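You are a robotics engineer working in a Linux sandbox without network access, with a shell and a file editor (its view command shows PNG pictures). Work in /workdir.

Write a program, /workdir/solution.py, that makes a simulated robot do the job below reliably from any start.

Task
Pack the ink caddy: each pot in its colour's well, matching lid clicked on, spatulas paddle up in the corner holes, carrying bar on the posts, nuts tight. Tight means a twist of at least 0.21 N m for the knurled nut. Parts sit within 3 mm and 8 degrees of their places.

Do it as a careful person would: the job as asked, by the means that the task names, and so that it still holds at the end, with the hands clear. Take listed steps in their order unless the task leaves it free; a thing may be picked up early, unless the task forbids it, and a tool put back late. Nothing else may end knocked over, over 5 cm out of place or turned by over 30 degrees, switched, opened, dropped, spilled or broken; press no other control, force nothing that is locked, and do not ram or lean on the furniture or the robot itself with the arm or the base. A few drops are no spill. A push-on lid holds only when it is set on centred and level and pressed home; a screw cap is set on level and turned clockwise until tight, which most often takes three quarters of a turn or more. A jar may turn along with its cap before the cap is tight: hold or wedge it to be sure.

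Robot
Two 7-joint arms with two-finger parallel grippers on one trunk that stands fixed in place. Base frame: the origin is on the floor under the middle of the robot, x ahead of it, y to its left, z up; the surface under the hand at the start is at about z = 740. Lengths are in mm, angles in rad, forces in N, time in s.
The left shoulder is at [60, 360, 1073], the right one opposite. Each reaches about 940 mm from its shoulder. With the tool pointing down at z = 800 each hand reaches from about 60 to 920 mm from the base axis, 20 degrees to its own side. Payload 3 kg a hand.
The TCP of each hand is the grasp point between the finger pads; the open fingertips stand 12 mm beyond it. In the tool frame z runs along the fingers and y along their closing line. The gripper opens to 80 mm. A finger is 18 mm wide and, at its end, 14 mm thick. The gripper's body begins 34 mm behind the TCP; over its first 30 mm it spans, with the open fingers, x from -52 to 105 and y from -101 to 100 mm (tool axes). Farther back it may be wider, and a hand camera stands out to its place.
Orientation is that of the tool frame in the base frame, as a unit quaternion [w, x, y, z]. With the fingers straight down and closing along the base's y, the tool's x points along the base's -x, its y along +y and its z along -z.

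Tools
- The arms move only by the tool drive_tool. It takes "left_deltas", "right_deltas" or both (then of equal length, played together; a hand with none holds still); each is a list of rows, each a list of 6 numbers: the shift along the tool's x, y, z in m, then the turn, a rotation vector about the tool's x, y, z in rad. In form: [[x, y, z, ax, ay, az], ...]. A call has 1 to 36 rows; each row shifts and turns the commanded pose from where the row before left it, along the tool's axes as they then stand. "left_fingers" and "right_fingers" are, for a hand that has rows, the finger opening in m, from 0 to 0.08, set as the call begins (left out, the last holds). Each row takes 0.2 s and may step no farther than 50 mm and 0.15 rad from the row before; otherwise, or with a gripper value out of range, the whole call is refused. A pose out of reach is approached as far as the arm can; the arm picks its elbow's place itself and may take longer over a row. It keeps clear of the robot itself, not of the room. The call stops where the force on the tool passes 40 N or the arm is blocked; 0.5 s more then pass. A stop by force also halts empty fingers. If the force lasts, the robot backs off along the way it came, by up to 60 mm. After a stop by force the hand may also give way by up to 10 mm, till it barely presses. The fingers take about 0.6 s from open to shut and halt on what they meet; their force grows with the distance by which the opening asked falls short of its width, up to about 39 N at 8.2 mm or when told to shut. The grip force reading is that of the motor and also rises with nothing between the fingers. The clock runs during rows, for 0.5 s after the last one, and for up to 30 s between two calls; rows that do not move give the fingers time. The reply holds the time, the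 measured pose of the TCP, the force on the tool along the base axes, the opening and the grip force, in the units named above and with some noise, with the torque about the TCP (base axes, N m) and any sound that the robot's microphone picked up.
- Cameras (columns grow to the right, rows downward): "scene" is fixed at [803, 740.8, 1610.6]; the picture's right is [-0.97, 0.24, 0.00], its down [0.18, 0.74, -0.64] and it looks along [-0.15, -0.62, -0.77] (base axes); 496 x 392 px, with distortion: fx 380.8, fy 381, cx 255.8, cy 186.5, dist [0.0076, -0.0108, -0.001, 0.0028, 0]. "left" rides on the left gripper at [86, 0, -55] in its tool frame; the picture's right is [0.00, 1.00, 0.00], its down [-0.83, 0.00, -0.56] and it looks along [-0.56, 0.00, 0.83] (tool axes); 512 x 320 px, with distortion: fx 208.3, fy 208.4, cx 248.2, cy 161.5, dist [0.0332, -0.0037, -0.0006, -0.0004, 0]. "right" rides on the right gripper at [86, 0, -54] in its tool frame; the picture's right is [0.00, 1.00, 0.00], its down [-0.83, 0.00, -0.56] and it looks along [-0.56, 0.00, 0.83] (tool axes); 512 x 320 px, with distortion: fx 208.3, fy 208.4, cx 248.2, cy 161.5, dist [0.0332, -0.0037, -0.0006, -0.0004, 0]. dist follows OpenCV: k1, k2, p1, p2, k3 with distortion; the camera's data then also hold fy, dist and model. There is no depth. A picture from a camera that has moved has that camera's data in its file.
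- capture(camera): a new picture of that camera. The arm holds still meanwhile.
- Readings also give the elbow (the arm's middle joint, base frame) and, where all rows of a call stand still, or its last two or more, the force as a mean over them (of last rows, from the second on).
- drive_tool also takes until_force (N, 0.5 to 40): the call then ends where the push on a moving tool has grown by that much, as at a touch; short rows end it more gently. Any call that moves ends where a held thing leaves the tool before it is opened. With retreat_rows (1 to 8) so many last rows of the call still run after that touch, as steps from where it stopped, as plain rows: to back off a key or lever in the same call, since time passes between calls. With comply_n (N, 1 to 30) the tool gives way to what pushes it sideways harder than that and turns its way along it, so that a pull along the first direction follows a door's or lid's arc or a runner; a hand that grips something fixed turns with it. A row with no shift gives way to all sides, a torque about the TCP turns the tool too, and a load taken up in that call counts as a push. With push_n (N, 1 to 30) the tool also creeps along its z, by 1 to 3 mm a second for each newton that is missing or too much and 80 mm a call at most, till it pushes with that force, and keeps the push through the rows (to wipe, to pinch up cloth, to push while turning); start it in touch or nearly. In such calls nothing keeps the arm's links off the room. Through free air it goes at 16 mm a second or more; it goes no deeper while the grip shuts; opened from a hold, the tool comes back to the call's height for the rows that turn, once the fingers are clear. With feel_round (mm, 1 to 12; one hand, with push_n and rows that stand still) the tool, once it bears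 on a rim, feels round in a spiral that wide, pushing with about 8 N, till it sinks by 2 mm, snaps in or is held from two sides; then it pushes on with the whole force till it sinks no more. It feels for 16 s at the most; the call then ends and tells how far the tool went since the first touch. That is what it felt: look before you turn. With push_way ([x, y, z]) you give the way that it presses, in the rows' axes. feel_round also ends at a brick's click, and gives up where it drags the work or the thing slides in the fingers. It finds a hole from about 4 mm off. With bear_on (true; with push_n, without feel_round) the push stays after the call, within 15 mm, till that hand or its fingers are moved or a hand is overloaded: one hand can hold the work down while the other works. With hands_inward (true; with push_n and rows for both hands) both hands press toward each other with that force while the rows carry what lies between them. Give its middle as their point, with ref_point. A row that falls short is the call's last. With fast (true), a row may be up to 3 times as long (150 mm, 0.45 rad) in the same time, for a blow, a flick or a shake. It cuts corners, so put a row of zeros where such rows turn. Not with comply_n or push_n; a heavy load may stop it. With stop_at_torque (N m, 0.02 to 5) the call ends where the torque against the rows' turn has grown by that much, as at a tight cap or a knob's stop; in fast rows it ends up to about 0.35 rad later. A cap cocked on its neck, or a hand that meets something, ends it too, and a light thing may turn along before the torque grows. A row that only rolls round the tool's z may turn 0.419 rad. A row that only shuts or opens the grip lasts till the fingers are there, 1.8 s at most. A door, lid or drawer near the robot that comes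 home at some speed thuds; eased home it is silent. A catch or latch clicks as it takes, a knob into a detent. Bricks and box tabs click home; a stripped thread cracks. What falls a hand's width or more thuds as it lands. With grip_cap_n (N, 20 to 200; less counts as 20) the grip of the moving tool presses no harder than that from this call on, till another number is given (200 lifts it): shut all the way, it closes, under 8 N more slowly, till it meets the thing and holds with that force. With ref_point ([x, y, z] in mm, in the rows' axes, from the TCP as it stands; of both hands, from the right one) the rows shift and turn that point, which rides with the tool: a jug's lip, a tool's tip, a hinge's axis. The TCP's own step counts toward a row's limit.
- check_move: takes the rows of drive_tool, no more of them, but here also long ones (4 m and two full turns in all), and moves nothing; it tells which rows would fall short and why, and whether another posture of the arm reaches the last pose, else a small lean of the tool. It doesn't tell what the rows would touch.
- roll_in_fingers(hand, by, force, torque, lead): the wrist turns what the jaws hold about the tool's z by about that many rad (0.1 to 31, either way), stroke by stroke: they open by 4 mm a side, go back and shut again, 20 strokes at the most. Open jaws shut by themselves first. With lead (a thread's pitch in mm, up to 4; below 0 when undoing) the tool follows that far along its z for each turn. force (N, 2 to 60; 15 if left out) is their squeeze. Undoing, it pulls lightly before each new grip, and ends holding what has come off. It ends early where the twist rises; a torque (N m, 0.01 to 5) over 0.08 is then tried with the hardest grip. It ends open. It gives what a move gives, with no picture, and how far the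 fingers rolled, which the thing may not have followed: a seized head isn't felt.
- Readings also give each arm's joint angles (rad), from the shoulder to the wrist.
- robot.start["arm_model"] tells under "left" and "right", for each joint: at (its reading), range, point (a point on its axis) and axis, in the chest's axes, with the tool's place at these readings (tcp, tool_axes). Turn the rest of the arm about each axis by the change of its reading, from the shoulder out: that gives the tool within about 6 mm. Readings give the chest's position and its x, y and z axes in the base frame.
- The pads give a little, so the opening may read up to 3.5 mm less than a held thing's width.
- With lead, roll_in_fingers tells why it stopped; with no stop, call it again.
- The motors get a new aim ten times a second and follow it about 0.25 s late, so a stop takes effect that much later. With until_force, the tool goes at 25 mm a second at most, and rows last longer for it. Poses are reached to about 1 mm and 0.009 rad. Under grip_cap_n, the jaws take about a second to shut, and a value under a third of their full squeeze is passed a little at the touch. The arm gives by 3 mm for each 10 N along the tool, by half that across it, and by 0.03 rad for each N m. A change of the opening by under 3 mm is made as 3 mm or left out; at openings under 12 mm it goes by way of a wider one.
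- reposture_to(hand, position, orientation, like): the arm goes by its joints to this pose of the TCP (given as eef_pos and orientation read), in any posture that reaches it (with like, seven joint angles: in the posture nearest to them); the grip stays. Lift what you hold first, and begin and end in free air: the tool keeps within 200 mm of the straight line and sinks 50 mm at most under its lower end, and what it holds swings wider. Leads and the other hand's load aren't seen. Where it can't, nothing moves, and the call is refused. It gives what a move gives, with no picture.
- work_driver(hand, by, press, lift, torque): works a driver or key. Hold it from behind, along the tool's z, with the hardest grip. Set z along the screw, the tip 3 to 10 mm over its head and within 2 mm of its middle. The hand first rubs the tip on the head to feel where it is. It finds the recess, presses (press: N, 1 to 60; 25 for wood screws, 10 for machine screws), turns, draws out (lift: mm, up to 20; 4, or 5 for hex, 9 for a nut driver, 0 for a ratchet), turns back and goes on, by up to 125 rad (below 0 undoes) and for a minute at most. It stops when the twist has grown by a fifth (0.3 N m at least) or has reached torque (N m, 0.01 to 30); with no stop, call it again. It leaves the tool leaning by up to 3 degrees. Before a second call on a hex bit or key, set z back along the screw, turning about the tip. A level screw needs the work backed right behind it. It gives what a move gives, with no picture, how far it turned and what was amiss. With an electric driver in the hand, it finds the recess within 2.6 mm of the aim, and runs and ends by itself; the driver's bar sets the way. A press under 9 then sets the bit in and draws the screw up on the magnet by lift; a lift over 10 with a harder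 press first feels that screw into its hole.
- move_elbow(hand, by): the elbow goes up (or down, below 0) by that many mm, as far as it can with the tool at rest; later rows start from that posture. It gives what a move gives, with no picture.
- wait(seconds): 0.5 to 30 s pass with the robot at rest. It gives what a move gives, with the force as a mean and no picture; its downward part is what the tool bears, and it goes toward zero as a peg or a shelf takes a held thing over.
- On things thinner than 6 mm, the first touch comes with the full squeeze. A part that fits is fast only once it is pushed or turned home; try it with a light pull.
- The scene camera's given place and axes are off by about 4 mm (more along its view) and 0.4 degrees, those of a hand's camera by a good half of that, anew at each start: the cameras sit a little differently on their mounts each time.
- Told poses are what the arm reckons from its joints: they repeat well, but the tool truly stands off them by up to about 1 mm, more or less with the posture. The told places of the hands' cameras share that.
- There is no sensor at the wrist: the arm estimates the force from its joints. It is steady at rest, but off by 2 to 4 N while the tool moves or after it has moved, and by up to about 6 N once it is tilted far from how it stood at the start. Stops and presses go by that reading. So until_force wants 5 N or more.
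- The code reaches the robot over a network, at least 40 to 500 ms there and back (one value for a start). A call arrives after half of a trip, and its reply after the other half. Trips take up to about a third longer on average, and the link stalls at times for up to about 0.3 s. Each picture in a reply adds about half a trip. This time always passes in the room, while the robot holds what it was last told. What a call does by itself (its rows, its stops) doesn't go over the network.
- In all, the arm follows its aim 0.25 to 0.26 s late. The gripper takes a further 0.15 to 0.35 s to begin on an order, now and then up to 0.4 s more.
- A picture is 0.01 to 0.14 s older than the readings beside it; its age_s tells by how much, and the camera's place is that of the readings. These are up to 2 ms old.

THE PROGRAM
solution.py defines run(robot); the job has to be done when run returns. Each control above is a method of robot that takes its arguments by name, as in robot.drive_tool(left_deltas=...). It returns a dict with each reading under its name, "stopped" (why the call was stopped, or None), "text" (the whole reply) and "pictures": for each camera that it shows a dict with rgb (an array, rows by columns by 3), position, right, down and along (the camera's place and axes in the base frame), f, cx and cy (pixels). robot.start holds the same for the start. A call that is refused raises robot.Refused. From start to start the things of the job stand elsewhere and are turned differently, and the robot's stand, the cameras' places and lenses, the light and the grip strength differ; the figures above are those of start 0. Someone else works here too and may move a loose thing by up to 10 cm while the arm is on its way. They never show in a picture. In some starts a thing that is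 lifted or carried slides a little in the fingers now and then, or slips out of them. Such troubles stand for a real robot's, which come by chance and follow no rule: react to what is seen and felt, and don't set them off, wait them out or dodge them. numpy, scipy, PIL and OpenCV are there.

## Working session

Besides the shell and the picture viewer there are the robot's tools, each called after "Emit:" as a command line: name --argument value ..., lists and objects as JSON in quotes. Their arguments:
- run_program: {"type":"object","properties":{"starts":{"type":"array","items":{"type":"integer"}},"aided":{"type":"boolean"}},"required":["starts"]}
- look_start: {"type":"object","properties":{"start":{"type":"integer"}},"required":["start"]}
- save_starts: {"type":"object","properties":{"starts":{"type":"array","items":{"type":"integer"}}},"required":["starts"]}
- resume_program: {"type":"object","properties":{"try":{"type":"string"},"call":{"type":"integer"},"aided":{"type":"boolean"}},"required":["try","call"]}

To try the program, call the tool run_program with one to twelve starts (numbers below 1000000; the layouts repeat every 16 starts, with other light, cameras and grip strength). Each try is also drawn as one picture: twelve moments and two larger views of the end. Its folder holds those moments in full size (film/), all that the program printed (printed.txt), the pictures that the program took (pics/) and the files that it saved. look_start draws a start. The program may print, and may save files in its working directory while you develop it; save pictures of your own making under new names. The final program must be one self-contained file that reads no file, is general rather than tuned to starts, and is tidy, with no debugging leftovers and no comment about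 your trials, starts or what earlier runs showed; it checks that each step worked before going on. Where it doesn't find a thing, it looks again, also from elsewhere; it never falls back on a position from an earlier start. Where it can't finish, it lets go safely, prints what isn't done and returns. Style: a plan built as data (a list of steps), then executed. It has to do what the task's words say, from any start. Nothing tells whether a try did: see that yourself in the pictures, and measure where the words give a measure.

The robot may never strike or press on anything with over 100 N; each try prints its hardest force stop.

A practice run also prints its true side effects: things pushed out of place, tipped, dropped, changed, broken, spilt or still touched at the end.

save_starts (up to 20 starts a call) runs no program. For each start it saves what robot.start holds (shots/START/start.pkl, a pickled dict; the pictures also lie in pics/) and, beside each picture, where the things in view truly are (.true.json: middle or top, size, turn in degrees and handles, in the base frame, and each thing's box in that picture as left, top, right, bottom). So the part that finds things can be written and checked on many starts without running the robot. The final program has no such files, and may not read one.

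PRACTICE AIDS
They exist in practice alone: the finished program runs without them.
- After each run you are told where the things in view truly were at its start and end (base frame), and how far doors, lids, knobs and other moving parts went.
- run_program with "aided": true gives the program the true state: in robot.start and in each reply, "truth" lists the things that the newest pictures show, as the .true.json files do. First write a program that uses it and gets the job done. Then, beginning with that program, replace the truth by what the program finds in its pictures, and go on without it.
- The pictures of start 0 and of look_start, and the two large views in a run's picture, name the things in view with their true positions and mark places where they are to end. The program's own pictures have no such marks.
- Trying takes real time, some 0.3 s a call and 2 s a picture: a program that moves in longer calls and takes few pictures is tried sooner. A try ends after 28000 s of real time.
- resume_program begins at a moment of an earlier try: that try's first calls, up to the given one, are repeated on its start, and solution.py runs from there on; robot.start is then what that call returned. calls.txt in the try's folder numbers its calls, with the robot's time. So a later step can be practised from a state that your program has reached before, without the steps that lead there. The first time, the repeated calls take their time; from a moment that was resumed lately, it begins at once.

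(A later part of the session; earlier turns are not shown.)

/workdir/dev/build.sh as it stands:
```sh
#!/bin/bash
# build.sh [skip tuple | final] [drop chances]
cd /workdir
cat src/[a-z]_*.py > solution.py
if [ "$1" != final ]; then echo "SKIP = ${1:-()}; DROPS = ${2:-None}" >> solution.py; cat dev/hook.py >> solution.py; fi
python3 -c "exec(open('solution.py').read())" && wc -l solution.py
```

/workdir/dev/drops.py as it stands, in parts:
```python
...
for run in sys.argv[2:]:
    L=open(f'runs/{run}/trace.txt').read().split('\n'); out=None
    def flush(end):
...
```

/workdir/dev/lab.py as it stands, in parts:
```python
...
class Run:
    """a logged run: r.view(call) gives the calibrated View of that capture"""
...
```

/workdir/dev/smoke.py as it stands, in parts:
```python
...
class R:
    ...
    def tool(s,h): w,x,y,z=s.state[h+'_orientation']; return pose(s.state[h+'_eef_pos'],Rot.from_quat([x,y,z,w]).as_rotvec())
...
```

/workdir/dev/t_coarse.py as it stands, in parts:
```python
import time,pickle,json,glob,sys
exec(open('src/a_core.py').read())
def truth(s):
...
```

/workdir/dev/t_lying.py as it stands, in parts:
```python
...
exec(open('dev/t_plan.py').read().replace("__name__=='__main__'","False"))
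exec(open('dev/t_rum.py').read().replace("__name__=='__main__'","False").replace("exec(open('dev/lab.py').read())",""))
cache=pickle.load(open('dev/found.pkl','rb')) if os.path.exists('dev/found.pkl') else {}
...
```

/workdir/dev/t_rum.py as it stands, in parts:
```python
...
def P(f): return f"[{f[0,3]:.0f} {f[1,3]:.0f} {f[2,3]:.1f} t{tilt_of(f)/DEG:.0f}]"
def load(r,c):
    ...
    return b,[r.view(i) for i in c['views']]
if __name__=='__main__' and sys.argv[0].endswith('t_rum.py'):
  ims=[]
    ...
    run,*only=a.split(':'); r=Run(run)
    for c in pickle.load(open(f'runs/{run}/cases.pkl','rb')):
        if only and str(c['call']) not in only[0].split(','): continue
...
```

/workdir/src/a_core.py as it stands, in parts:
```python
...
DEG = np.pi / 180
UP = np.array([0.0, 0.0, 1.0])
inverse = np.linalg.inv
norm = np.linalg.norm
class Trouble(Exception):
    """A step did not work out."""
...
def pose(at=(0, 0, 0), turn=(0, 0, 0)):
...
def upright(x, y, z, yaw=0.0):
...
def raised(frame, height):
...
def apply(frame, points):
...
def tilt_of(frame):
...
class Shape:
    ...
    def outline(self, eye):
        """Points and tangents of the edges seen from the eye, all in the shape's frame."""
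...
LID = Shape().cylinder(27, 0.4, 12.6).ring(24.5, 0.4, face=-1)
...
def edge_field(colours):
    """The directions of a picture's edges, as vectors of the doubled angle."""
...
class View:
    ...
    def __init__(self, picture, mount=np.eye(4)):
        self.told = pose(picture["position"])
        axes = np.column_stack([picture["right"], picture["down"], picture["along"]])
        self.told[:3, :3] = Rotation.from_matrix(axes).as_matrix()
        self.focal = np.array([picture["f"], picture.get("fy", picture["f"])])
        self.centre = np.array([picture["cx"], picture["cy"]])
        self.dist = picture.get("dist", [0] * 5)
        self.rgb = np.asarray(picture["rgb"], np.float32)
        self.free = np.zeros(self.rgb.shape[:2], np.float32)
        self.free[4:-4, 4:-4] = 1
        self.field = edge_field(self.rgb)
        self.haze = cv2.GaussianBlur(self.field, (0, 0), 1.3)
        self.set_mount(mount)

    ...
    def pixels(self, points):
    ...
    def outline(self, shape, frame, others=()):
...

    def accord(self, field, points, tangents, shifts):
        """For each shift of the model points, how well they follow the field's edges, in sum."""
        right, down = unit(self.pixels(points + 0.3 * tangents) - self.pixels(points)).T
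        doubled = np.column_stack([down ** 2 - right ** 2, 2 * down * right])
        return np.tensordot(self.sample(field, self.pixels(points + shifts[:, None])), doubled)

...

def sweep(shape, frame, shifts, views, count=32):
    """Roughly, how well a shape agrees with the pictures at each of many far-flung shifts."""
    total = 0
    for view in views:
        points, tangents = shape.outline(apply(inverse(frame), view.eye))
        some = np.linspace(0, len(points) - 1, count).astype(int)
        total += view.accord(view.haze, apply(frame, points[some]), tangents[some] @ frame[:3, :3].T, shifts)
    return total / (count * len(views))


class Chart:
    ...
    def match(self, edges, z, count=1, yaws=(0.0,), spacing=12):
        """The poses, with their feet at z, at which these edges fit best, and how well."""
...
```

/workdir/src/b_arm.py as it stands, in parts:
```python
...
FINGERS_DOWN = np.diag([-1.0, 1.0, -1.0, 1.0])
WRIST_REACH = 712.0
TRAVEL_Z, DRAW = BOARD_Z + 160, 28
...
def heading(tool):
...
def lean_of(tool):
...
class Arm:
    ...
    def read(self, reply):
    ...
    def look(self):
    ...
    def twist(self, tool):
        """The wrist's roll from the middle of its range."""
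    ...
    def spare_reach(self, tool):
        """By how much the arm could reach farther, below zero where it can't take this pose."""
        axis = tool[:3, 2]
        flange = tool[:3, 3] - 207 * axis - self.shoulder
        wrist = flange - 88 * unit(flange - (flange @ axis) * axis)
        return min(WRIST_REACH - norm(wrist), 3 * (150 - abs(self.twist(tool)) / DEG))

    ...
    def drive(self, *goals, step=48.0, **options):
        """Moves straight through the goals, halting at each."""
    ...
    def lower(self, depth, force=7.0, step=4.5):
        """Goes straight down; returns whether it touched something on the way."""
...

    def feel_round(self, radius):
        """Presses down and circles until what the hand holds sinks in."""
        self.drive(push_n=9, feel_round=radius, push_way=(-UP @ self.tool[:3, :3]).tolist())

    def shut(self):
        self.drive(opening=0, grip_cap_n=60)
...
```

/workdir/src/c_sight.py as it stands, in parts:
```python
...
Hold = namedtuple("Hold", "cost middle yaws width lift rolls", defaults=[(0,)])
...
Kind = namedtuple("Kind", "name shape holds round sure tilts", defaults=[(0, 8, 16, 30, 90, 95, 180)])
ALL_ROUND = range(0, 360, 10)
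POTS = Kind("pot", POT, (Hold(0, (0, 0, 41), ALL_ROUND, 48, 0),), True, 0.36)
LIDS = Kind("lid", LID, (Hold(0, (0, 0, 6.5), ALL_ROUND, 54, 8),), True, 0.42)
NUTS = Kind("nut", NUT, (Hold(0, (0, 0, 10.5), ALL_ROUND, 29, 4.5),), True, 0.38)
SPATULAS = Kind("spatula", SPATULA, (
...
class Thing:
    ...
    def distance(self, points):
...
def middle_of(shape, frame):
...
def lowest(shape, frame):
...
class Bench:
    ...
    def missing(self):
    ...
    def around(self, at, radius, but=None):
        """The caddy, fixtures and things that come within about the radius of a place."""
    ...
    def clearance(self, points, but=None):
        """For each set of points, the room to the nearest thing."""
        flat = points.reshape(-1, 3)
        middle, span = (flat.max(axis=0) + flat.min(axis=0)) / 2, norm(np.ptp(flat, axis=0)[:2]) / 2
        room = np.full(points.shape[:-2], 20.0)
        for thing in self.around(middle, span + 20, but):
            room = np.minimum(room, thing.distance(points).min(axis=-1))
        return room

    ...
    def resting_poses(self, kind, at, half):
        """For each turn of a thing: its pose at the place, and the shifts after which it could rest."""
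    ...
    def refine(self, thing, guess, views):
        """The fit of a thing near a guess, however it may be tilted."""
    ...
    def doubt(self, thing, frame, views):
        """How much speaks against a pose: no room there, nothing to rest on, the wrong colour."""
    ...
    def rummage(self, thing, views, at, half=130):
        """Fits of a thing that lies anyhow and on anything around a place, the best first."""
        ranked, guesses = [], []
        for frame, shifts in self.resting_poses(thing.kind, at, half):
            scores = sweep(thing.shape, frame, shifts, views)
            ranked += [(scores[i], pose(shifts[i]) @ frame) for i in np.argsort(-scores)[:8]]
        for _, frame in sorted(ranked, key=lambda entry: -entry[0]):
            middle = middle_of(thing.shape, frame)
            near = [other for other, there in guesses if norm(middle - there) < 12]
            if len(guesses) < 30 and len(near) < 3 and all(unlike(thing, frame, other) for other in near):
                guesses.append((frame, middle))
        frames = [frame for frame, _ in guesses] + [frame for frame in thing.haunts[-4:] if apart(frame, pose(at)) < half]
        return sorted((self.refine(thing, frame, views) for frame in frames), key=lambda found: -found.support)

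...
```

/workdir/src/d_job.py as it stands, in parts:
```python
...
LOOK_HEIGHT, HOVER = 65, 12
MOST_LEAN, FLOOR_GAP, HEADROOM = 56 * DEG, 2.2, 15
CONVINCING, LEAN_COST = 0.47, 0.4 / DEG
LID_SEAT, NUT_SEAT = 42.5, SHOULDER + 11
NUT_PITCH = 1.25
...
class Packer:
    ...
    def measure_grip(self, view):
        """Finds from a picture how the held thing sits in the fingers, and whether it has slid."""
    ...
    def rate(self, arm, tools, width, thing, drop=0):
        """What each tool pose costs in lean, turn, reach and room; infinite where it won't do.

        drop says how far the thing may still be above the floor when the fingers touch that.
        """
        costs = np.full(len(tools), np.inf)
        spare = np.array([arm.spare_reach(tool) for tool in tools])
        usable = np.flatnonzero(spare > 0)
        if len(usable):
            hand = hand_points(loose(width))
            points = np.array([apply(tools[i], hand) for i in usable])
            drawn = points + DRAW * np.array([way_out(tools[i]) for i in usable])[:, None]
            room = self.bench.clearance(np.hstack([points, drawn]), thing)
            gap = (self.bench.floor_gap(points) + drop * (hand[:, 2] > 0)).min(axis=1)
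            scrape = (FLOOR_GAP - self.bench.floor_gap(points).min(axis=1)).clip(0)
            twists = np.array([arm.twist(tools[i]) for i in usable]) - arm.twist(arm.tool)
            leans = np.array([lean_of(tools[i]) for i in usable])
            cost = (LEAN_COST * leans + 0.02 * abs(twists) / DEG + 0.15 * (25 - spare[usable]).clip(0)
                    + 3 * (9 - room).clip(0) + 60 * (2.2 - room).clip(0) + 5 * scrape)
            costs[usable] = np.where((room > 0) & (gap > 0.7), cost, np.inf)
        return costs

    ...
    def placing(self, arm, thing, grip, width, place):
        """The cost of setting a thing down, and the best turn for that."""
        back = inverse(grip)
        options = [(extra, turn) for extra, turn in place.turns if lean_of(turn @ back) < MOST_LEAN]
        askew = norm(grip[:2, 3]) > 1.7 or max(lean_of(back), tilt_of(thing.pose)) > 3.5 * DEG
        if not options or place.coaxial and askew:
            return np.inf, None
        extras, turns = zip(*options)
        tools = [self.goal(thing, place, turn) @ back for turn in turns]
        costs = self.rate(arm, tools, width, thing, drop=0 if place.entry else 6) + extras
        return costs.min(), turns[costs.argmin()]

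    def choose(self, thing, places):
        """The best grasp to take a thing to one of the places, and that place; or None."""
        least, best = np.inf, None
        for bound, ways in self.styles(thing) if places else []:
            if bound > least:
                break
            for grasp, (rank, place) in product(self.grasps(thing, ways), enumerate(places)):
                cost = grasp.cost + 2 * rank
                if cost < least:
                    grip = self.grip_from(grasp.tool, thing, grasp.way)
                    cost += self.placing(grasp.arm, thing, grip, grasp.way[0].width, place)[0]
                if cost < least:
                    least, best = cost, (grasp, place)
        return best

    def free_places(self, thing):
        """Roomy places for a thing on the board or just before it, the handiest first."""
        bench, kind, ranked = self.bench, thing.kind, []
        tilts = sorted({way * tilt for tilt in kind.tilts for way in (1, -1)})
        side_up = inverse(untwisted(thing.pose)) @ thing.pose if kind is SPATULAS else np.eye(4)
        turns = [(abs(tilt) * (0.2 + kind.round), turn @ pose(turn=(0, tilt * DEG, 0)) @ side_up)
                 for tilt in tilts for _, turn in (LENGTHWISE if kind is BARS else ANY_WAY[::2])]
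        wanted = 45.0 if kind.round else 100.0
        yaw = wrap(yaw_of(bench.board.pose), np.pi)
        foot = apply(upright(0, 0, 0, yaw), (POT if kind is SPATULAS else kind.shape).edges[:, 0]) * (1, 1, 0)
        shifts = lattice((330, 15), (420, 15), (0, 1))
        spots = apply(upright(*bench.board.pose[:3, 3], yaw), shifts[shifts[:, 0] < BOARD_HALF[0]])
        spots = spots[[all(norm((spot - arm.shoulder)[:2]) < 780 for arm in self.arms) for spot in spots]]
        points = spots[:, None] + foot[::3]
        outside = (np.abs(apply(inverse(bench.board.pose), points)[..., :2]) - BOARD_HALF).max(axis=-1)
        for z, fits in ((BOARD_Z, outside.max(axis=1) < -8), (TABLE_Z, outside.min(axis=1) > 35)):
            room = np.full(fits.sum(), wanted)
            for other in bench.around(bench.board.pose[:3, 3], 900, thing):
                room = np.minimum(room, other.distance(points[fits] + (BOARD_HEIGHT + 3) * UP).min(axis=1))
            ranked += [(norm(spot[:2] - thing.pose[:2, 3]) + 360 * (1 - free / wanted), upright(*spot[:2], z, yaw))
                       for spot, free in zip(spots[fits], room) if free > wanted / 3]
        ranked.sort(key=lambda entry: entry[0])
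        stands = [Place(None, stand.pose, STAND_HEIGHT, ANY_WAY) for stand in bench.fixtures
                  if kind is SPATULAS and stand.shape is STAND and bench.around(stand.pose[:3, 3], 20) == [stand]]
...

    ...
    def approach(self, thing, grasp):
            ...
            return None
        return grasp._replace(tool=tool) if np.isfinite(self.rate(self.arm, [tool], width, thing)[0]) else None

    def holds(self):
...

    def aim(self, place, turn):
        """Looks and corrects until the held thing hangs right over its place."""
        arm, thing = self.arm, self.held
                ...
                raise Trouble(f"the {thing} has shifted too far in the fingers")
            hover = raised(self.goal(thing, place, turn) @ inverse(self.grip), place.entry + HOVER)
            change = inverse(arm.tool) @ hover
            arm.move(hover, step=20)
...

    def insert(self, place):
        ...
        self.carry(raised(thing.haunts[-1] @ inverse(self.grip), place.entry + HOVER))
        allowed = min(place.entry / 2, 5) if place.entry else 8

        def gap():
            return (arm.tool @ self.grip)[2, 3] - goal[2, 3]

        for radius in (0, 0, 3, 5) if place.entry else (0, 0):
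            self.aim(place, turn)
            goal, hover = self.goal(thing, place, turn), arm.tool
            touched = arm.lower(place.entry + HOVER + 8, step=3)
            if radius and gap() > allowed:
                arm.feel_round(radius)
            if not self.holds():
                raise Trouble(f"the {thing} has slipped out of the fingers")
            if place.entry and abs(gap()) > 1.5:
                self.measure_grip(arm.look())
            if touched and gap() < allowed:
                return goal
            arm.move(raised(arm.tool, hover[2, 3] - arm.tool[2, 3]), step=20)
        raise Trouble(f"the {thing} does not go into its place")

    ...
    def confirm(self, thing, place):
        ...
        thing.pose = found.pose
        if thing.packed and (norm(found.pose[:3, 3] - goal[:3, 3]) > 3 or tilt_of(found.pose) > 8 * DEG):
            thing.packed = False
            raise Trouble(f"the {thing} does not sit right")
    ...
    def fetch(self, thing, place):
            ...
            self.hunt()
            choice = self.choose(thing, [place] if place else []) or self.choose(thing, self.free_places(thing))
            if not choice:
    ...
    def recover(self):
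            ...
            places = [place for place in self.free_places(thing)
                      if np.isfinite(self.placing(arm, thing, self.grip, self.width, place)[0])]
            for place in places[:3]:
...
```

View /workdir/view/a.png

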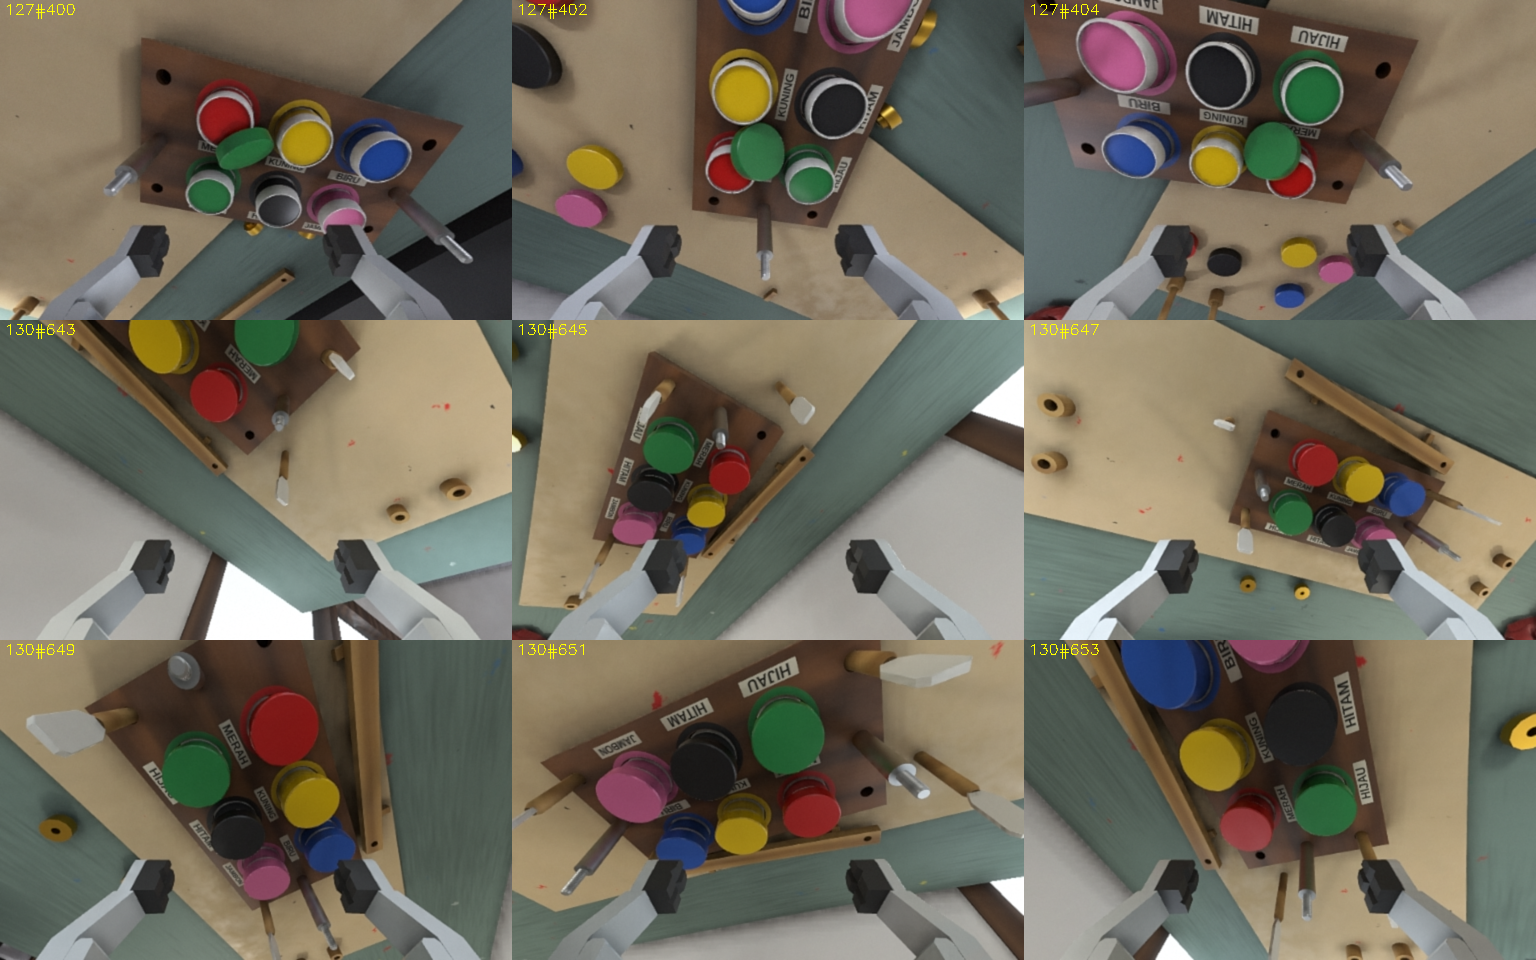

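```bash
cd /workdir && cat dev/t_rum.py; cat > /tmp/a.py <<'E'
exec(open('dev/t_rum.py').read().replace("__name__=='__main__'","False"))
run='014_start130'; r=Run(run)
for c in pickle.load(open(f'runs/{run}/cases.pkl','rb')):
    if c['call'] not in (643,655): continue
    b,views=load(r,c); t=[t for t in b.missing() if 'spat' in str(t)][-1]
    ranked=[]
    for frame, shifts in b.resting_poses(t.kind, c['at'], 130):
        scores = sweep(t.shape, frame, shifts, views)
        ranked += [(scores[i], pose(shifts[i]) @ frame) for i in np.argsort(-scores)[:8]]
    ranked.sort(key=lambda e:-e[0])
    print([ (i,round(s,2),P(f)) for i,(s,f) in enumerate(ranked) if tilt_of(f)<0.3][:6]); print([round(s,2) for s,f in ranked[:400:40]])
    for i,(s,f) in [(i,x) for i,x in enumerate(ranked) if tilt_of(x[1])<0.3][:4]:
        g=b.refine(t,f,views); print(P(g.pose),g.support,g.count,b.doubt(t,g.pose,views))
E
python3 /tmp/a.py
```

```text
"""t_rum.py RUN[:calls]...: the general search on stored cases; draws the best fit"""
exec(open('dev/lab.py').read())
def P(f): return f"[{f[0,3]:.0f} {f[1,3]:.0f} {f[2,3]:.1f} t{tilt_of(f)/DEG:.0f}]"
def load(r,c):
    b=Bench(); b.caddy.pose,b.board.pose=c['caddy'],c['board']
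    import re
    gone=re.findall(r'TROUBLE the (.*) is not found',open(f'runs/{r.run}/trace.txt').read())
    for name in gone[:len(b.things)-len(c['things'])]: b.things.remove([t for t in b.things if str(t)==name][-1])
    for t,(p,k,l) in zip(b.things,c['things']): t.pose,t.packed,t.last_seen=p,k,l; t.haunts=l if isinstance(l,list) else []
    b.fixtures=[Thing(STAND if n==len(STAND.edges) else REST,p) for n,p in c['fixtures']]
    return b,[r.view(i) for i in c['views']]
if __name__=='__main__' and sys.argv[0].endswith('t_rum.py'):
  ims=[]
  for a in sys.argv[1:]:
    run,*only=a.split(':'); r=Run(run)
    for c in pickle.load(open(f'runs/{run}/cases.pkl','rb')):
        if only and str(c['call']) not in only[0].split(','): continue
        b,views=load(r,c)
        for t in b.missing():
            if t.last_seen is None or (only and len(only)>1 and only[1] not in str(t)): continue
            at=c["at"]; t0=time.time(); fits=b.rummage(t,views,at)
            m=middle_of(t.shape,fits[0].pose); rest=[f for f in fits if norm(middle_of(t.shape,f.pose)-m)>15]
            print(run[4:],c['call'],t,f"{time.time()-t0:.0f}s d{norm((m-at)[:2]):.0f}",P(fits[0].pose),' '.join(f"{f.support:.2f}" for f in fits[:3]),'| other',*[f"{f.support:.2f}" for f in rest[:2]])
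            ims+=[draw(v,[(t.shape,fits[0].pose)],crop=(m,max(45,norm(np.ptp(t.shape.edges[:,0],axis=0))*.6)),size=170) for v in views[:3]]
  sheet(ims,9)
[(847, np.float64(0.27), '[802 257 751.0 t0]'), (989, np.float64(0.27), '[802 257 751.0 t0]'), (996, np.float64(0.27), '[802 257 751.0 t0]'), (997, np.float64(0.27), '[802 257 751.0 t0]'), (1053, np.float64(0.27), '[802 257 751.0 t0]'), (1054, np.float64(0.27), '[802 257 751.0 t0]')]
[np.float64(0.43), np.float64(0.36), np.float64(0.35), np.float64(0.34), np.float64(0.33), np.float64(0.33), np.float64(0.32), np.float64(0.32), np.float64(0.31), np.float64(0.31)]
[802 260 752.9 t1] 0.5865444624919581 343 0.0
[802 260 752.7 t1] 0.5876328727880938 343 0.0
[802 260 752.7 t1] 0.5859847695312828 343 0.0
[802 260 752.7 t1] 0.5859847695312821 343 0.0
[(304, np.float64(0.23), '[801 258 751.0 t0]'), (346, np.float64(0.23), '[801 258 751.0 t0]'), (383, np.float64(0.22), '[805 258 751.0 t0]'), (384, np.float64(0.22), '[805 258 751.0 t0]'), (391, np.float64(0.22), '[801 258 751.0 t0]'), (436, np.float64(0.22), '[805 258 751.0 t0]')]
[np.float64(0.35), np.float64(0.3), np.float64(0.28), np.float64(0.26), np.float64(0.25), np.float64(0.24), np.float64(0.24), np.float64(0.23), np.float64(0.23), np.float64(0.22)]
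[802 259 752.0 t0] 0.6482623535137726 344 0.0
[802 259 752.0 t0] 0.6471334899221391 344 0.0
[802 259 752.0 t0] 0.6456486728060955 344 0.0
[802 259 752.0 t0] 0.645648672806095 344 0.0
```

```bash
cd /workdir && cat dev/lab.py | head -50; cp -r src src_014; python3 - <<'E'
import re
p='src/a_core.py'; s=open(p).read()
s=s.replace('''        self.field = edge_field(self.rgb)
        self.haze = cv2.GaussianBlur(self.field, (0, 0), 1.3)
''','''        self.field = edge_field(self.rgb)
''')
s=s.replace('''    def accord(self, field''','''    def strange_edges(self, known):
        """The picture's edges without those of the known things, blurred for rough searches."""
        strange = self.free.copy()
        for thing in known:
            points, tangents = self.outline(thing.shape, thing.pose, set(known) - {thing})
            dashes = self.pixels(np.stack([points - 4 * tangents, points + 4 * tangents], axis=1))
            cv2.polylines(strange, np.round(dashes).astype(np.int32), False, 0.2, 2)
        return cv2.GaussianBlur(self.field * strange[..., None], (0, 0), 1.3)

    def accord(self, field''')
s=s.replace('''def sweep(shape, frame, shifts, views, count=32):
    """Roughly, how well a shape agrees with the pictures at each of many far-flung shifts."""
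    total = 0
    for view in views:''','''def sweep(shape, frame, shifts, fields, count=32):
    """Roughly, how well a shape agrees with each view's field of edges at many far-flung shifts."""
    total = 0
    for view, field in fields.items():''')
s=s.replace('''view.accord(view.haze, apply''','''view.accord(field, apply''').replace("return total / (count * len(views))","return total / (count * len(fields))")
open(p,'w').write(s)
p='src/c_sight.py'; s=open(p).read()
s=s.replace('''        ranked, guesses = [], []
        for frame, shifts in self.resting_poses(thing.kind, at, half):
            scores = sweep(thing.shape, frame, shifts, views)''','''        fields = {view: view.strange_edges([self.board] + self.around(at, 2 * half, thing)) for view in views}
        ranked, guesses = [], []
        for frame, shifts in self.resting_poses(thing.kind, at, half):
            scores = sweep(thing.shape, frame, shifts, fields)''')
open(p,'w').write(s)
E
dev/build.sh final; sed -i 's/scores = sweep(t.shape, frame, shifts, views)/scores = sweep(t.shape, frame, shifts, fields)/; s/^    ranked=\[\]/    ranked=[]; fields={v:v.strange_edges([b.board]+b.around(c["at"],260,t)) for v in views}/' /tmp/a.py; python3 /tmp/a.py
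```

```text
import time,pickle,json,glob,sys,os
for _f in sorted(glob.glob('src/[a-z]_*.py')): exec(compile(open(_f).read(),_f,'exec'))
np.set_printoptions(precision=2,suppress=True,linewidth=220)
def truth(s):
    d={}
    for f in sorted(glob.glob(f'shots/{s%16}/pics/*.true.json')):
        for t in json.load(open(f))['things']: d[(t['name'],tuple(t['centre']))]=t
    return list(d.values())
def true_caddy(s):
    b=[t for t in truth(s) if 'bar' in t['name']][0]['centre']; return upright(b[0]-132,b[1],BOARD_Z)
class Stub:
    def __init__(s,start): s.start=start
    def capture(s,camera): return s.next
def load_views(run):
    log=pickle.load(open(f'runs/{run}/log.pkl','rb')); st=Stub(log[0][2]); arms={h:Arm(st,h) for h in('left','right')}; out=[]
    for i,(n,kw,r) in enumerate(log):
        if n=='capture' and kw['camera']!='scene':
            st.next=r; a=arms[kw['camera']]; v=a.look(); v.side=a.side; v.i=i; v.tool=a.tool; v.opening=a.opening; out.append(v)
        elif n not in('capture','check_move'):
            for a in arms.values(): a.read(r)
    return log,arms,out
def draw(view,items,scale=3,crop=None,others=(),size=None):
    """items: (shape,pose)"""
    im=view.rgb[...,::-1].astype(np.uint8)
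    if crop is not None:
        c=view.pixels(np.array(crop[0],float)); h=crop[1]*view.focal[0]/max(30,((crop[0]-view.eye)@view.camera[:3,2])); scale=(size or 300)/(2*h); o=c-h; W=H=size or 300
    else: o=np.zeros(2); H,W=[int(x*scale) for x in im.shape[:2]]
    M=np.array([[scale,0,-o[0]*scale],[0,scale,-o[1]*scale]]); im=cv2.warpAffine(im,M,(W,H),flags=cv2.INTER_CUBIC)
    for sh,fr in items:
        P,T=view.outline(sh,fr,others)
        if len(P):
            for u in (view.pixels(P)-o)*scale: cv2.circle(im,(int(u[0]*16),int(u[1]*16)),14,(255,255,0),-1,cv2.LINE_AA,4)
    cv2.putText(im,str(getattr(view,'i','')),(3,13),0,0.45,(0,255,255),1)
    return im
def sheet(ims,cols,name='view/a.png'):
    ims=list(ims)
    while len(ims)%cols: ims.append(np.zeros_like(ims[0]))
    cv2.imwrite(name,np.vstack([np.hstack(ims[i:i+cols]) for i in range(0,len(ims),cols)]))
def old_views(run):
    log=pickle.load(open(f'runs/{run}/log.pkl','rb')); st=Stub(pickle.load(open('shots/6/start.pkl','rb'))); arms={h:Arm(st,h) for h in('left','right')}; he=pickle.load(open('dev/he.pkl','rb')); out={}
    for h,d in (('left',he[:6]),('right',he[6:])): arms[h].mount=pose(d[:3],d[3:]/1000)
    for i,l in enumerate(log):
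        if l['cam']=='scene': continue
        a=arms[l['cam']]; a.read(l); st.next=l; v=a.look(); v.side=a.side; v.i=i; v.tool=a.tool; v.opening=a.opening; v.tag=l['tag']; out[i]=v
    return out
def survey_views(s):
    log,arms,views=load_views(f'008_start{s}')
    for v,(i,h,m) in zip(views,pickle.load(open('dev/mounts.pkl','rb'))[s]): v.set_mount(m)
    return views
def pic(run,i,cam):
1681 solution.py
[(0, np.float64(0.27), '[802 257 751.0 t0]'), (2, np.float64(0.27), '[802 257 751.0 t0]'), (3, np.float64(0.27), '[802 257 751.0 t0]'), (4, np.float64(0.27), '[802 257 751.0 t0]'), (5, np.float64(0.27), '[802 257 751.0 t0]'), (6, np.float64(0.27), '[802 257 751.0 t0]')]
[np.float64(0.27), np.float64(0.24), np.float64(0.23), np.float64(0.22), np.float64(0.22), np.float64(0.21), np.float64(0.21), np.float64(0.2), np.float64(0.2), np.float64(0.2)]
[802 260 752.9 t1] 0.5865444624919581 343 0.0
[802 260 752.7 t1] 0.5876328727880938 343 0.0
[802 260 752.7 t1] 0.5859847695312828 343 0.0
[802 260 752.7 t1] 0.5859847695312821 343 0.0
[(268, np.float64(0.2), '[801 258 751.0 t0]'), (271, np.float64(0.2), '[801 258 751.0 t0]'), (291, np.float64(0.2), '[801 258 751.0 t0]'), (310, np.float64(0.2), '[805 258 751.0 t0]'), (311, np.float64(0.2), '[805 258 751.0 t0]'), (313, np.float64(0.2), '[801 258 751.0 t0]')]
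[np.float64(0.35), np.float64(0.29), np.float64(0.26), np.float64(0.24), np.float64(0.22), np.float64(0.22), np.float64(0.21), np.float64(0.2), np.float64(0.2), np.float64(0.19)]
[802 259 752.0 t0] 0.6482623535137726 344 0.0
[802 259 752.0 t0] 0.6471334899221391 344 0.0
[802 259 752.0 t0] 0.6452892781839875 344 0.0
[802 259 752.0 t0] 0.6456486728060955 344 0.0
```

```bash
cd /workdir && cat > dev/t_rum2.py <<'E'
"""t_rum2.py RUN...: new search against what the traces recorded, for the cases near the thing's true place"""
exec(open('dev/t_rum.py').read().replace("__name__=='__main__'","False"))
import re
for run in sys.argv[1:]:
    r=Run(run); L=open(f'runs/{run}/trace.txt').read().split('\n'); cases={c['call']:c for c in pickle.load(open(f'runs/{run}/cases.pkl','rb'))}
    seen=0
    for i,l in enumerate(L):
        if l.startswith('  hunt ['): seen=0
        m=re.match(r'  rummage (.*) #(\d+) at .* mid \[(.*)\] t(\d+) (\S+)',l)
        if not m: continue
        seen+=1
        if seen>1: continue
        name,call,mid,old=m[1],int(m[2]),np.array(m[3].split(),float),float(m[5])
        try: b,views=load(r,cases[call]); t=[t for t in b.missing() if str(t)==name][0]
        except Exception as e: continue
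        t.haunts=t.haunts if isinstance(t.haunts,list) else []
        fits=b.rummage(t,views,cases[call]['at']); mm=middle_of(t.shape,fits[0].pose)
        print(run[9:],call,name,f"old {old:.2f} t{m[4]} new {fits[0].support:.2f} t{tilt_of(fits[0].pose)/DEG:.0f} d{norm(mm-mid):.0f}", 'DIFF' if abs(old-fits[0].support)>0.05 or norm(mm-mid)>10 else '',flush=True)
E
rm -rf /tmp/w && mkdir /tmp/w && cp -r src dev /tmp/w/ && ln -s /workdir/runs /tmp/w/runs && ln -s /workdir/shots /tmp/w/shots && cd /tmp/w && (OMP_NUM_THREADS=1 nohup python3 dev/t_rum2.py 014_start121 014_start125 014_start127 014_start128 014_start130 > /tmp/r1.txt 2>&1 &) ; (OMP_NUM_THREADS=1 nohup python3 dev/t_rum2.py 014_start122 014_start123 014_start124 014_start126 014_start129 > /tmp/r2.txt 2>&1 &); sleep 1; echo ok
```

```text
ok
```

```bash
cd /workdir && python3 - <<'E'
def sub(p, pairs):
    s=open(p).read()
    for a,b in pairs:
        assert s.count(a)==1,(p,a,s.count(a))
        s=s.replace(a,b)
    open(p,'w').write(s)
sub('src/b_arm.py',[
('''    def feel_round(self, radius):
        """Presses down and circles until what the hand holds sinks in."""
        self.drive(push_n=9, feel_round=radius, push_way=(-UP @ self.tool[:3, :3]).tolist())

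''',''),
('WRIST_REACH = 712.0','WRIST_REACH, TRUNK_X = 712.0, 230.0'),
('''        return min(WRIST_REACH - norm(wrist), 3 * (150 - abs(self.twist(tool)) / DEG))''',
'''        return min(WRIST_REACH - norm(wrist), self.shoulder[0] + flange[0] - TRUNK_X,
                   3 * (150 - abs(self.twist(tool)) / DEG))'''),
])
sub('src/c_sight.py',[
('''        """For each set of points, the room to the nearest thing."""''','''        """For each set of points, the room to the nearest thing or to the space under it."""'''),
('''            room = np.minimum(room, thing.distance(points).min(axis=-1))
        return room''','''            level = np.maximum(points, (-np.inf, -np.inf, lowest(thing.shape, thing.pose)))
            room = np.minimum(room, thing.distance(level).min(axis=-1))
        return room'''),
('''LIDS = Kind("lid", LID, (Hold(0, (0, 0, 6.5), ALL_ROUND, 54, 8),), True, 0.42)''',
'''LIDS = Kind("lid", LID, (Hold(0, (0, 0, 6.5), ALL_ROUND, 54, 8),
                         Hold(60, (0, 17, 6.5), ALL_ROUND, 12, 0, (90, -90))), True, 0.42)'''),
])
sub('src/d_job.py',[
('MOST_LEAN, FLOOR_GAP, HEADROOM = 56 * DEG, 2.2, 15','MOST_LEAN, FLOOR_GAP, HEADROOM = 57 * DEG, 2.2, 15'),
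('LID_SEAT, NUT_SEAT','PROBES = [(0, 0), (0, 0), (2, 0), (-2, 0), (4, 0), (-4, 0), (0, 1.5), (0, -1.5)]\nLID_SEAT, NUT_SEAT'),
('''        options = [(extra, turn) for extra, turn in place.turns if lean_of(turn @ back) < MOST_LEAN]''',
'''        most_lean = MOST_LEAN + 8 * DEG * (thing is self.held)
        options = [(extra, turn) for extra, turn in place.turns if lean_of(turn @ back) < most_lean]'''),
('''    def aim(self, place, turn):
        """Looks and corrects until the held thing hangs right over its place."""''','''    def aim(self, place, turn, probe):
        """Looks and corrects until the held thing hangs over its place, off it by the probe's shift."""'''),
('''            hover = raised(self.goal(thing, place, turn) @ inverse(self.grip), place.entry + HOVER)
            change''','''            shift = apply(upright(0, 0, 0, heading(arm.tool)), (*probe, place.entry + HOVER))
            hover = pose(shift) @ self.goal(thing, place, turn) @ inverse(self.grip)
            change'''),
('''        allowed = min(place.entry / 2, 5) if place.entry else 8

        def gap():
            return (arm.tool @ self.grip)[2, 3] - goal[2, 3]

        for radius in (0, 0, 3, 5) if place.entry else (0, 0):
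            self.aim(place, turn)
            goal, hover = self.goal(thing, place, turn), arm.tool
            touched = arm.lower(place.entry + HOVER + 8, step=3)
            if radius and gap() > allowed:
                arm.feel_round(radius)
            if not self.holds():
                raise Trouble(f"the {thing} has slipped out of the fingers")
            if place.entry and abs(gap()) > 1.5:
                self.measure_grip(arm.look())
            if touched and gap() < allowed:
                return goal
''','''        allowed = min(place.entry / 2, 5) if place.entry else 8
        for probe in PROBES if place.entry else PROBES[:2]:
            self.aim(place, turn, probe)
            goal, hover = self.goal(thing, place, turn), arm.tool
            touched = arm.lower(place.entry + HOVER + 8, step=3)
            if not self.holds():
                raise Trouble(f"the {thing} has slipped out of the fingers")
            if place.entry and abs((arm.tool @ self.grip - goal)[2, 3]) > 1.5:
                self.measure_grip(arm.look())
            if touched and (arm.tool @ self.grip - goal)[2, 3] < allowed:
                return goal
'''),
('''        if thing.packed and (norm(found.pose[:3, 3] - goal[:3, 3]) > 3 or tilt_of(found.pose) > 8 * DEG):
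''','''        miss = (found.pose - goal)[:3, 3] / (6, 6, 3)
        if thing.packed and (norm(miss) > 1 or tilt_of(found.pose) > 8 * DEG):
'''),
])
E
grep -n "def simulate" -A32 dev/t_plan.py; dev/build.sh final; WHY=1 python3 dev/t_lying.py 127:394:"green lid" 121:742:nut
```

```text
13:def simulate(p,step,verbose=False):
14-    t=step.thing; line=str(t)[:3]+t.kind.name[0]; bad=False
15-    for n in range(5):
16-        ch=p.choose(t,[step.place] if step.place else []) or p.choose(t,p.free_places(t))
17-        if not ch: return line+' NONE',9
18-        g,place=ch; p.arm=g.arm; g.arm.tool=g.tool; grip=p.grip_from(g.tool,t,g.way); cost,turn=p.placing(g.arm,t,grip,g.way[0].width,place); goal=p.goal(t,place,turn); tool=goal@inverse(grip); g.arm.tool=tool
19-        line+=f" {g.arm.side[0]}{g.cost+cost:.0f}"+(f"({g.way[0].middle[0] or g.way[0].middle[2]}{g.way[2:]} {T(g.tool)}>{T(tool)})" if lean_of(g.tool)>.01 or lean_of(tool)>.01 else '')+('' if place is step.place else f" via{goal[:3,3]}t{tilt_of(goal)/DEG:.0f}")
20-        t.pose=goal if tilt_of(goal)<.1 or tilt_of(goal)>1.13 else upright(*place.frame[:3,3],yaw_of(goal))
21-        if t.kind.round: t.pose=untwisted(t.pose)
22-        if place is step.place or not step.place: return line,n
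23-    return line+' LOOP',9
24-if __name__=='__main__' and len(sys.argv)>1 and sys.argv[0].endswith('t_plan.py'):
25-  for s in map(int,sys.argv[1:]):
26-    p=setup(s); t0=time.time(); out=[simulate(p,step)[0] for step in p.plan()]
27-    print(s,round(time.time()-t0),' | '.join(o for o in out if 'via' in o or 'NONE' in o or 'LOOP' in o or o.startswith(('car','spa')) and '(' in o))
1678 solution.py
127 394 [549 -30 794.6 t44] grel NONE 11s
     ((0, 0, 6.5), 54) way(0, 0, 0) lean44 room -2.9 (fingers -1.9) gap 40.4 self 33.7 spare 181
     ((0, 17, 6.5), 12) way(350, -116, 90) lean56 room -7.8 (fingers -7.8) gap -5.7 self 14.6 spare 208
     places 8
121 742 [667 -64 752.3 t0] nutn r41(10.5(-32, 0) y120 l32 z769>y120 l32 z769) via[691. -94. 752.]t0 r0 10s
     ((0, 0, 10.5), 29) way(300, 48, 0) lean48 room 4.3 (fingers 4.3) gap 2.7 self 23.8 spare 57
     places 8
```

```bash
cd /workdir && cat > dev/sub.py <<'E'
def sub(p, pairs):
    p='/workdir/src/'+p; s=open(p).read()
    for a,b in pairs:
        assert s.count(a)==1,(p,a,s.count(a))
        s=s.replace(a,b)
    open(p,'w').write(s)
E
python3 - <<'E'
exec(open('/workdir/dev/sub.py').read())
sub('c_sight.py',[
('''LIDS = Kind("lid", LID, (Hold(0, (0, 0, 6.5), ALL_ROUND, 54, 8),
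                         Hold(60, (0, 17, 6.5), ALL_ROUND, 12, 0, (90, -90))), True, 0.42)''',
'''LIDS = Kind("lid", LID, (Hold(0, (0, 0, 6.5), ALL_ROUND, 54, 8),), True, 0.42)''')])
sub('d_job.py',[
('CONVINCING, LEAN_COST = 0.47, 0.4 / DEG','CONVINCING, LEAN_COST, SQUEEZE_COST = 0.47, 0.4 / DEG, 1000'),
('''60 * (2.2 - room).clip(0) + 5 * scrape)
            costs[usable] = np.where((room > 0) & (gap > 0.7), cost, np.inf)''',
'''60 * (2.2 - room).clip(0) + SQUEEZE_COST * (room < 0) + 5 * scrape)
            costs[usable] = np.where((room > -3) & (gap > 0.7), cost, np.inf)'''),
('''        back = inverse(grip)
        most_lean = MOST_LEAN + 8 * DEG * (thing is self.held)
''','''        back = inverse(grip)
        most_lean, drop = (MOST_LEAN + 8 * DEG, 10) if thing is self.held else (MOST_LEAN, 6)
'''),
('drop=0 if place.entry else 6) + extras','0 if place.entry else drop) + extras'),
('''    def choose(self, thing, places):
        """The best grasp to take a thing to one of the places, and that place; or None."""
        least, best = np.inf, None
''','''    def choose(self, thing, places, least):
        """The best grasp under a cost to take a thing to one of the places, and that place; or None."""
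        best = None
'''),
('''    def free_places(self, thing):''','''    def choices(self, thing, place):
        """Straight to the place, else to a free one, else either way with the fingers squeezing by."""
        for limit in (SQUEEZE_COST, np.inf):
            yield self.choose(thing, [place] if place else [], limit)
            yield self.choose(thing, self.free_places(thing), limit)

    def free_places(self, thing):'''),
('''self.choose(thing, [place] if place else []) or self.choose(thing, self.free_places(thing))''','''next(filter(None, self.choices(thing, place)), None)'''),
('if place.entry else 8\n','if place.entry else HOVER\n'),
('''                      if np.isfinite(self.placing(arm, thing, self.grip, self.width, place)[0])]''','''                      if self.placing(arm, thing, self.grip, self.width, place)[0] < SQUEEZE_COST]'''),
('''        return grasp._replace(tool=tool) if np.isfinite(self.rate(self.arm, [tool], width, thing)[0]) else None''',
'''        cost = self.rate(self.arm, [tool], width, thing)[0]
        return grasp._replace(tool=tool) if cost < grasp.cost + SQUEEZE_COST / 2 else None'''),
])
E
sed -i 's/ch=p.choose(t,\[step.place\] if step.place else \[\]) or p.choose(t,p.free_places(t))/ch=next(filter(None,p.choices(t,step.place)),None)/' dev/t_plan.py; dev/build.sh final; python3 dev/t_lying.py 127:394:"green lid"; cat /tmp/r1.txt /tmp/r2.txt
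```

```text
1684 solution.py
127 394 [549 -30 794.6 t44] grel r1368(6.5(0, 0) y159 l44 z807>y150 l0 z812) 13s
121 51 carrying bar old 0.71 t0 new 0.71 t0 d0 
121 76 carrying bar old 0.75 t0 new 0.75 t0 d0 
121 211 red lid old 0.77 t2 new 0.77 t2 d0 
121 314 blue lid old 0.70 t5 new 0.69 t5 d0 
121 386 pink lid old 0.69 t2 new 0.69 t2 d0 
121 445 spatula old 0.59 t91 new 0.59 t91 d0 
121 471 spatula old 0.56 t91 new 0.56 t91 d0 
121 539 spatula old 0.55 t91 new 0.55 t91 d0 
122 50 yellow pot old 0.40 t158 new 0.39 t159 d0 
122 115 carrying bar old 0.66 t1 new 0.66 t1 d0 
122 171 blue pot old 0.66 t0 new 0.66 t0 d0 
122 286 pink pot old 0.67 t0 new 0.68 t0 d0 
122 361 yellow pot old 0.64 t93 new 0.64 t93 d0 
122 420 yellow pot old 0.24 t96 new 0.23 t96 d30 DIFF
122 569 black pot old 0.64 t91 new 0.65 t91 d0 
122 694 red pot old 0.64 t91 new 0.65 t91 d0 
122 720 green pot old 0.66 t0 new 0.66 t0 d0 
122 902 red lid old 0.70 t4 new 0.70 t3 d0 
122 984 red lid old 0.27 t91 new 0.27 t91 d0 
122 1149 pink lid old 0.74 t1 new 0.74 t1 d0 
122 1247 blue lid old 0.73 t2 new 0.73 t2 d0 
122 1324 spatula old 0.47 t90 new 0.53 t1 d170 DIFF
```

```bash
sleep 420; cat /tmp/r1.txt /tmp/r2.txt | awk '{n++} /DIFF/{print} END{print n}'; pgrep -f t_rum2 | wc -l
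```

```text
125 50 pink pot old 0.35 t163 new 0.64 t92 d180 DIFF
130 643 spatula old 0.51 t91 new 0.59 t1 d169 DIFF
122 420 yellow pot old 0.24 t96 new 0.23 t96 d30 DIFF
122 1324 spatula old 0.47 t90 new 0.53 t1 d170 DIFF
86
0
```

```bash
cd /workdir && python3 dev/t_rum.py 014_start122:1324:spat 014_start125:50:pink && grep -n "rummage spatula #1324" -B12 runs/014_start122/trace.txt | grep -v "   #" | cut -c1-140
```

```text
start122 1324 spatula 18s d48 [641 43 752.4 t1] 0.53 0.53 0.49 | other 0.49 0.40
start125 50 pink pot 4s d145 [484 197 764.9 t92] 0.64 0.37 0.25 | other 0.37 0.25
2267-  hunt ['spatula']
2274-  measure blue pot [679.3 35.6 751.6 y0.0 t0.0] d[ 0.2 -5.6  0.2] s0.62 n429
2275-  measure green pot [471.6 113.1 739.8 y0.0 t0.0] d[-0.1  1.3  0. ] s0.63 n150
2276-  measure blue lid [710.7 -53.8 751.8 y0.0 t0.0] d[ 0.5 -0.8 -0.1] s0.70 n207
2277-  measure nut [513.4 37.2 739.1 y0.0 t0.0] d[-0.4 -0.7 -0. ] s0.65 n71
2278-  measure nut [590.5 34.1 750.7 y0.0 t0.0] d[ 1.1 -5.7 -0. ] s0.56 n192
2279:  rummage spatula #1324 at [659.5  88.4] mid [588.7 200.9 776.4] t90 0.47 0.39 0.35 | other 0.35
```

View /workdir/view/a.png

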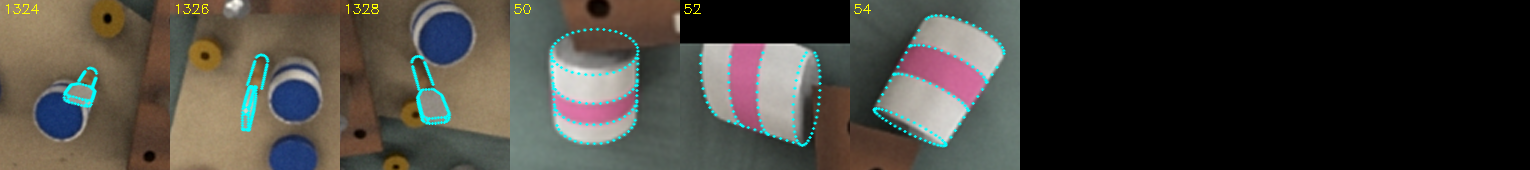

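```bash
cd /workdir && python3 dev/t_plan.py 0 5 10 15; cat dev/smoke.py | head -20; dev/build.sh "()" && python3 dev/smoke.py 011_start100 60 600
```

```text
0 51 carc l34(-62(0, 17) y-90 l17 z775>y-90 l3 z758) via[425. 110. 743.]t14 | spas r11(97(-8, 0) y0 l8 z854>y0 l8 z860) | nutn l11(10.5(0, 0) y-20 l24 z761>y-20 l0 z758) via[516. 155. 740.]t0 l0
5 65 carc l7 via[326. 110. 740.]t0 | nutn l62(10.5(-40, 0) y-180 l50 z759>y180 l10 z756) via[421. 155. 744.]t30 l0
10 41 carc l20(-62(0, 14) y-90 l14 z774>y-90 l0 z757) via[425. 160. 743.]t14 | yell r7 via[ 681. -110.  752.]t0 l11 | spas r20(97(16, 0) y0 l16 z854>y180 l16 z860) | nutn l11(10.5(0, 0) y-20 l24 z761>y-20 l0 z758) via[516. 205. 740.]t0 l0
15 68 carc l7 via[326.  60. 740.]t0 | nutn l62(10.5(-40, 0) y-180 l50 z759>y180 l10 z756) via[421. 105. 744.]t30 l0
"""runs solution.py against the survey of a logged run, then an ideal stub, to catch slips of the pen"""
import sys,pickle,glob,os,cv2,numpy as np
run=sys.argv[1]
log=pickle.load(open(f'runs/{run}/log.pkl','rb'))
fs=sorted((int(os.path.basename(f).split('_')[0]),f) for f in glob.glob(f'runs/{run}/pics/*.png'))
files=dict(zip([i for i,l in enumerate(log) if l[0]=='capture'],[f for k,f in fs if k]))
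for c,p in log[0][2]['pictures'].items(): p['rgb']=cv2.imread(f'runs/{run}/pics/000_{c}.png')[...,::-1]
G={}; exec(open('solution.py').read(),G); G['REPLAY']=True
Rot=G['Rotation']; pose=G['pose']
class R:
    start=log[0][2]; Refused=KeyboardInterrupt; state=dict(log[0][2]); n=0
    def tool(s,h): w,x,y,z=s.state[h+'_orientation']; return pose(s.state[h+'_eef_pos'],Rot.from_quat([x,y,z,w]).as_rotvec())
    def drive_tool(s,**k):
        h='left' if 'left_deltas' in k else 'right'; T=s.tool(h); s.n+=1
        if s.n>int(sys.argv[2]): raise SystemExit
        for r in k[h+'_deltas']:
            assert np.linalg.norm(r[:3])<=.05 and np.linalg.norm(r[3:])<=.15,r
            T=T@pose(np.array(r[:3])*1000,r[3:])
        x,y,z,w=Rot.from_matrix(T[:3,:3]).as_quat(); s.state={**s.state,h+'_eef_pos':T[:3,3].tolist(),h+'_orientation':[w,x,y,z],'text':'','stopped':None,'pictures':{}}
        if h+'_fingers' in k: s.state[h+'_opening']=k[h+'_fingers']*1000 or G['_packer'].width
1810 solution.py
real 23 cpu 24 troubles 5
.] r[-0.  -0.2  0.4] foot[-79.3  -6.3  10.3] s 0.70 0.71 0.70 0.70 66
  grip carrying bar d[ 0.  0. -0.] r[-0.  -0.2  0.4] foot[-79.3  -6.8  10. ] s 0.71 0.71 0.70 0.70 66
  grip carrying bar d[-0.  0.  0.] r[-0.  -0.2  0.4] foot[-79.3  -7.3   9.8] s 0.70 0.70 0.70 0.70 66
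  grip carrying bar d[ 0. -0. -0.] r[-0.  -0.2  0.4] foot[-79.3  -7.8   9.5] s 0.71 0.70 0.70 0.70 66
!! TROUBLE the carrying bar does not keep still in the fingers
!! LOST carrying bar [439.5 139.2 726.8 y-0.1 t14.0]
  caddy True [751.1 110.1 751.8 y0.2 t0.0] s0.68 n827
== lay_aside carrying bar None
  hunt ['carrying bar']
```

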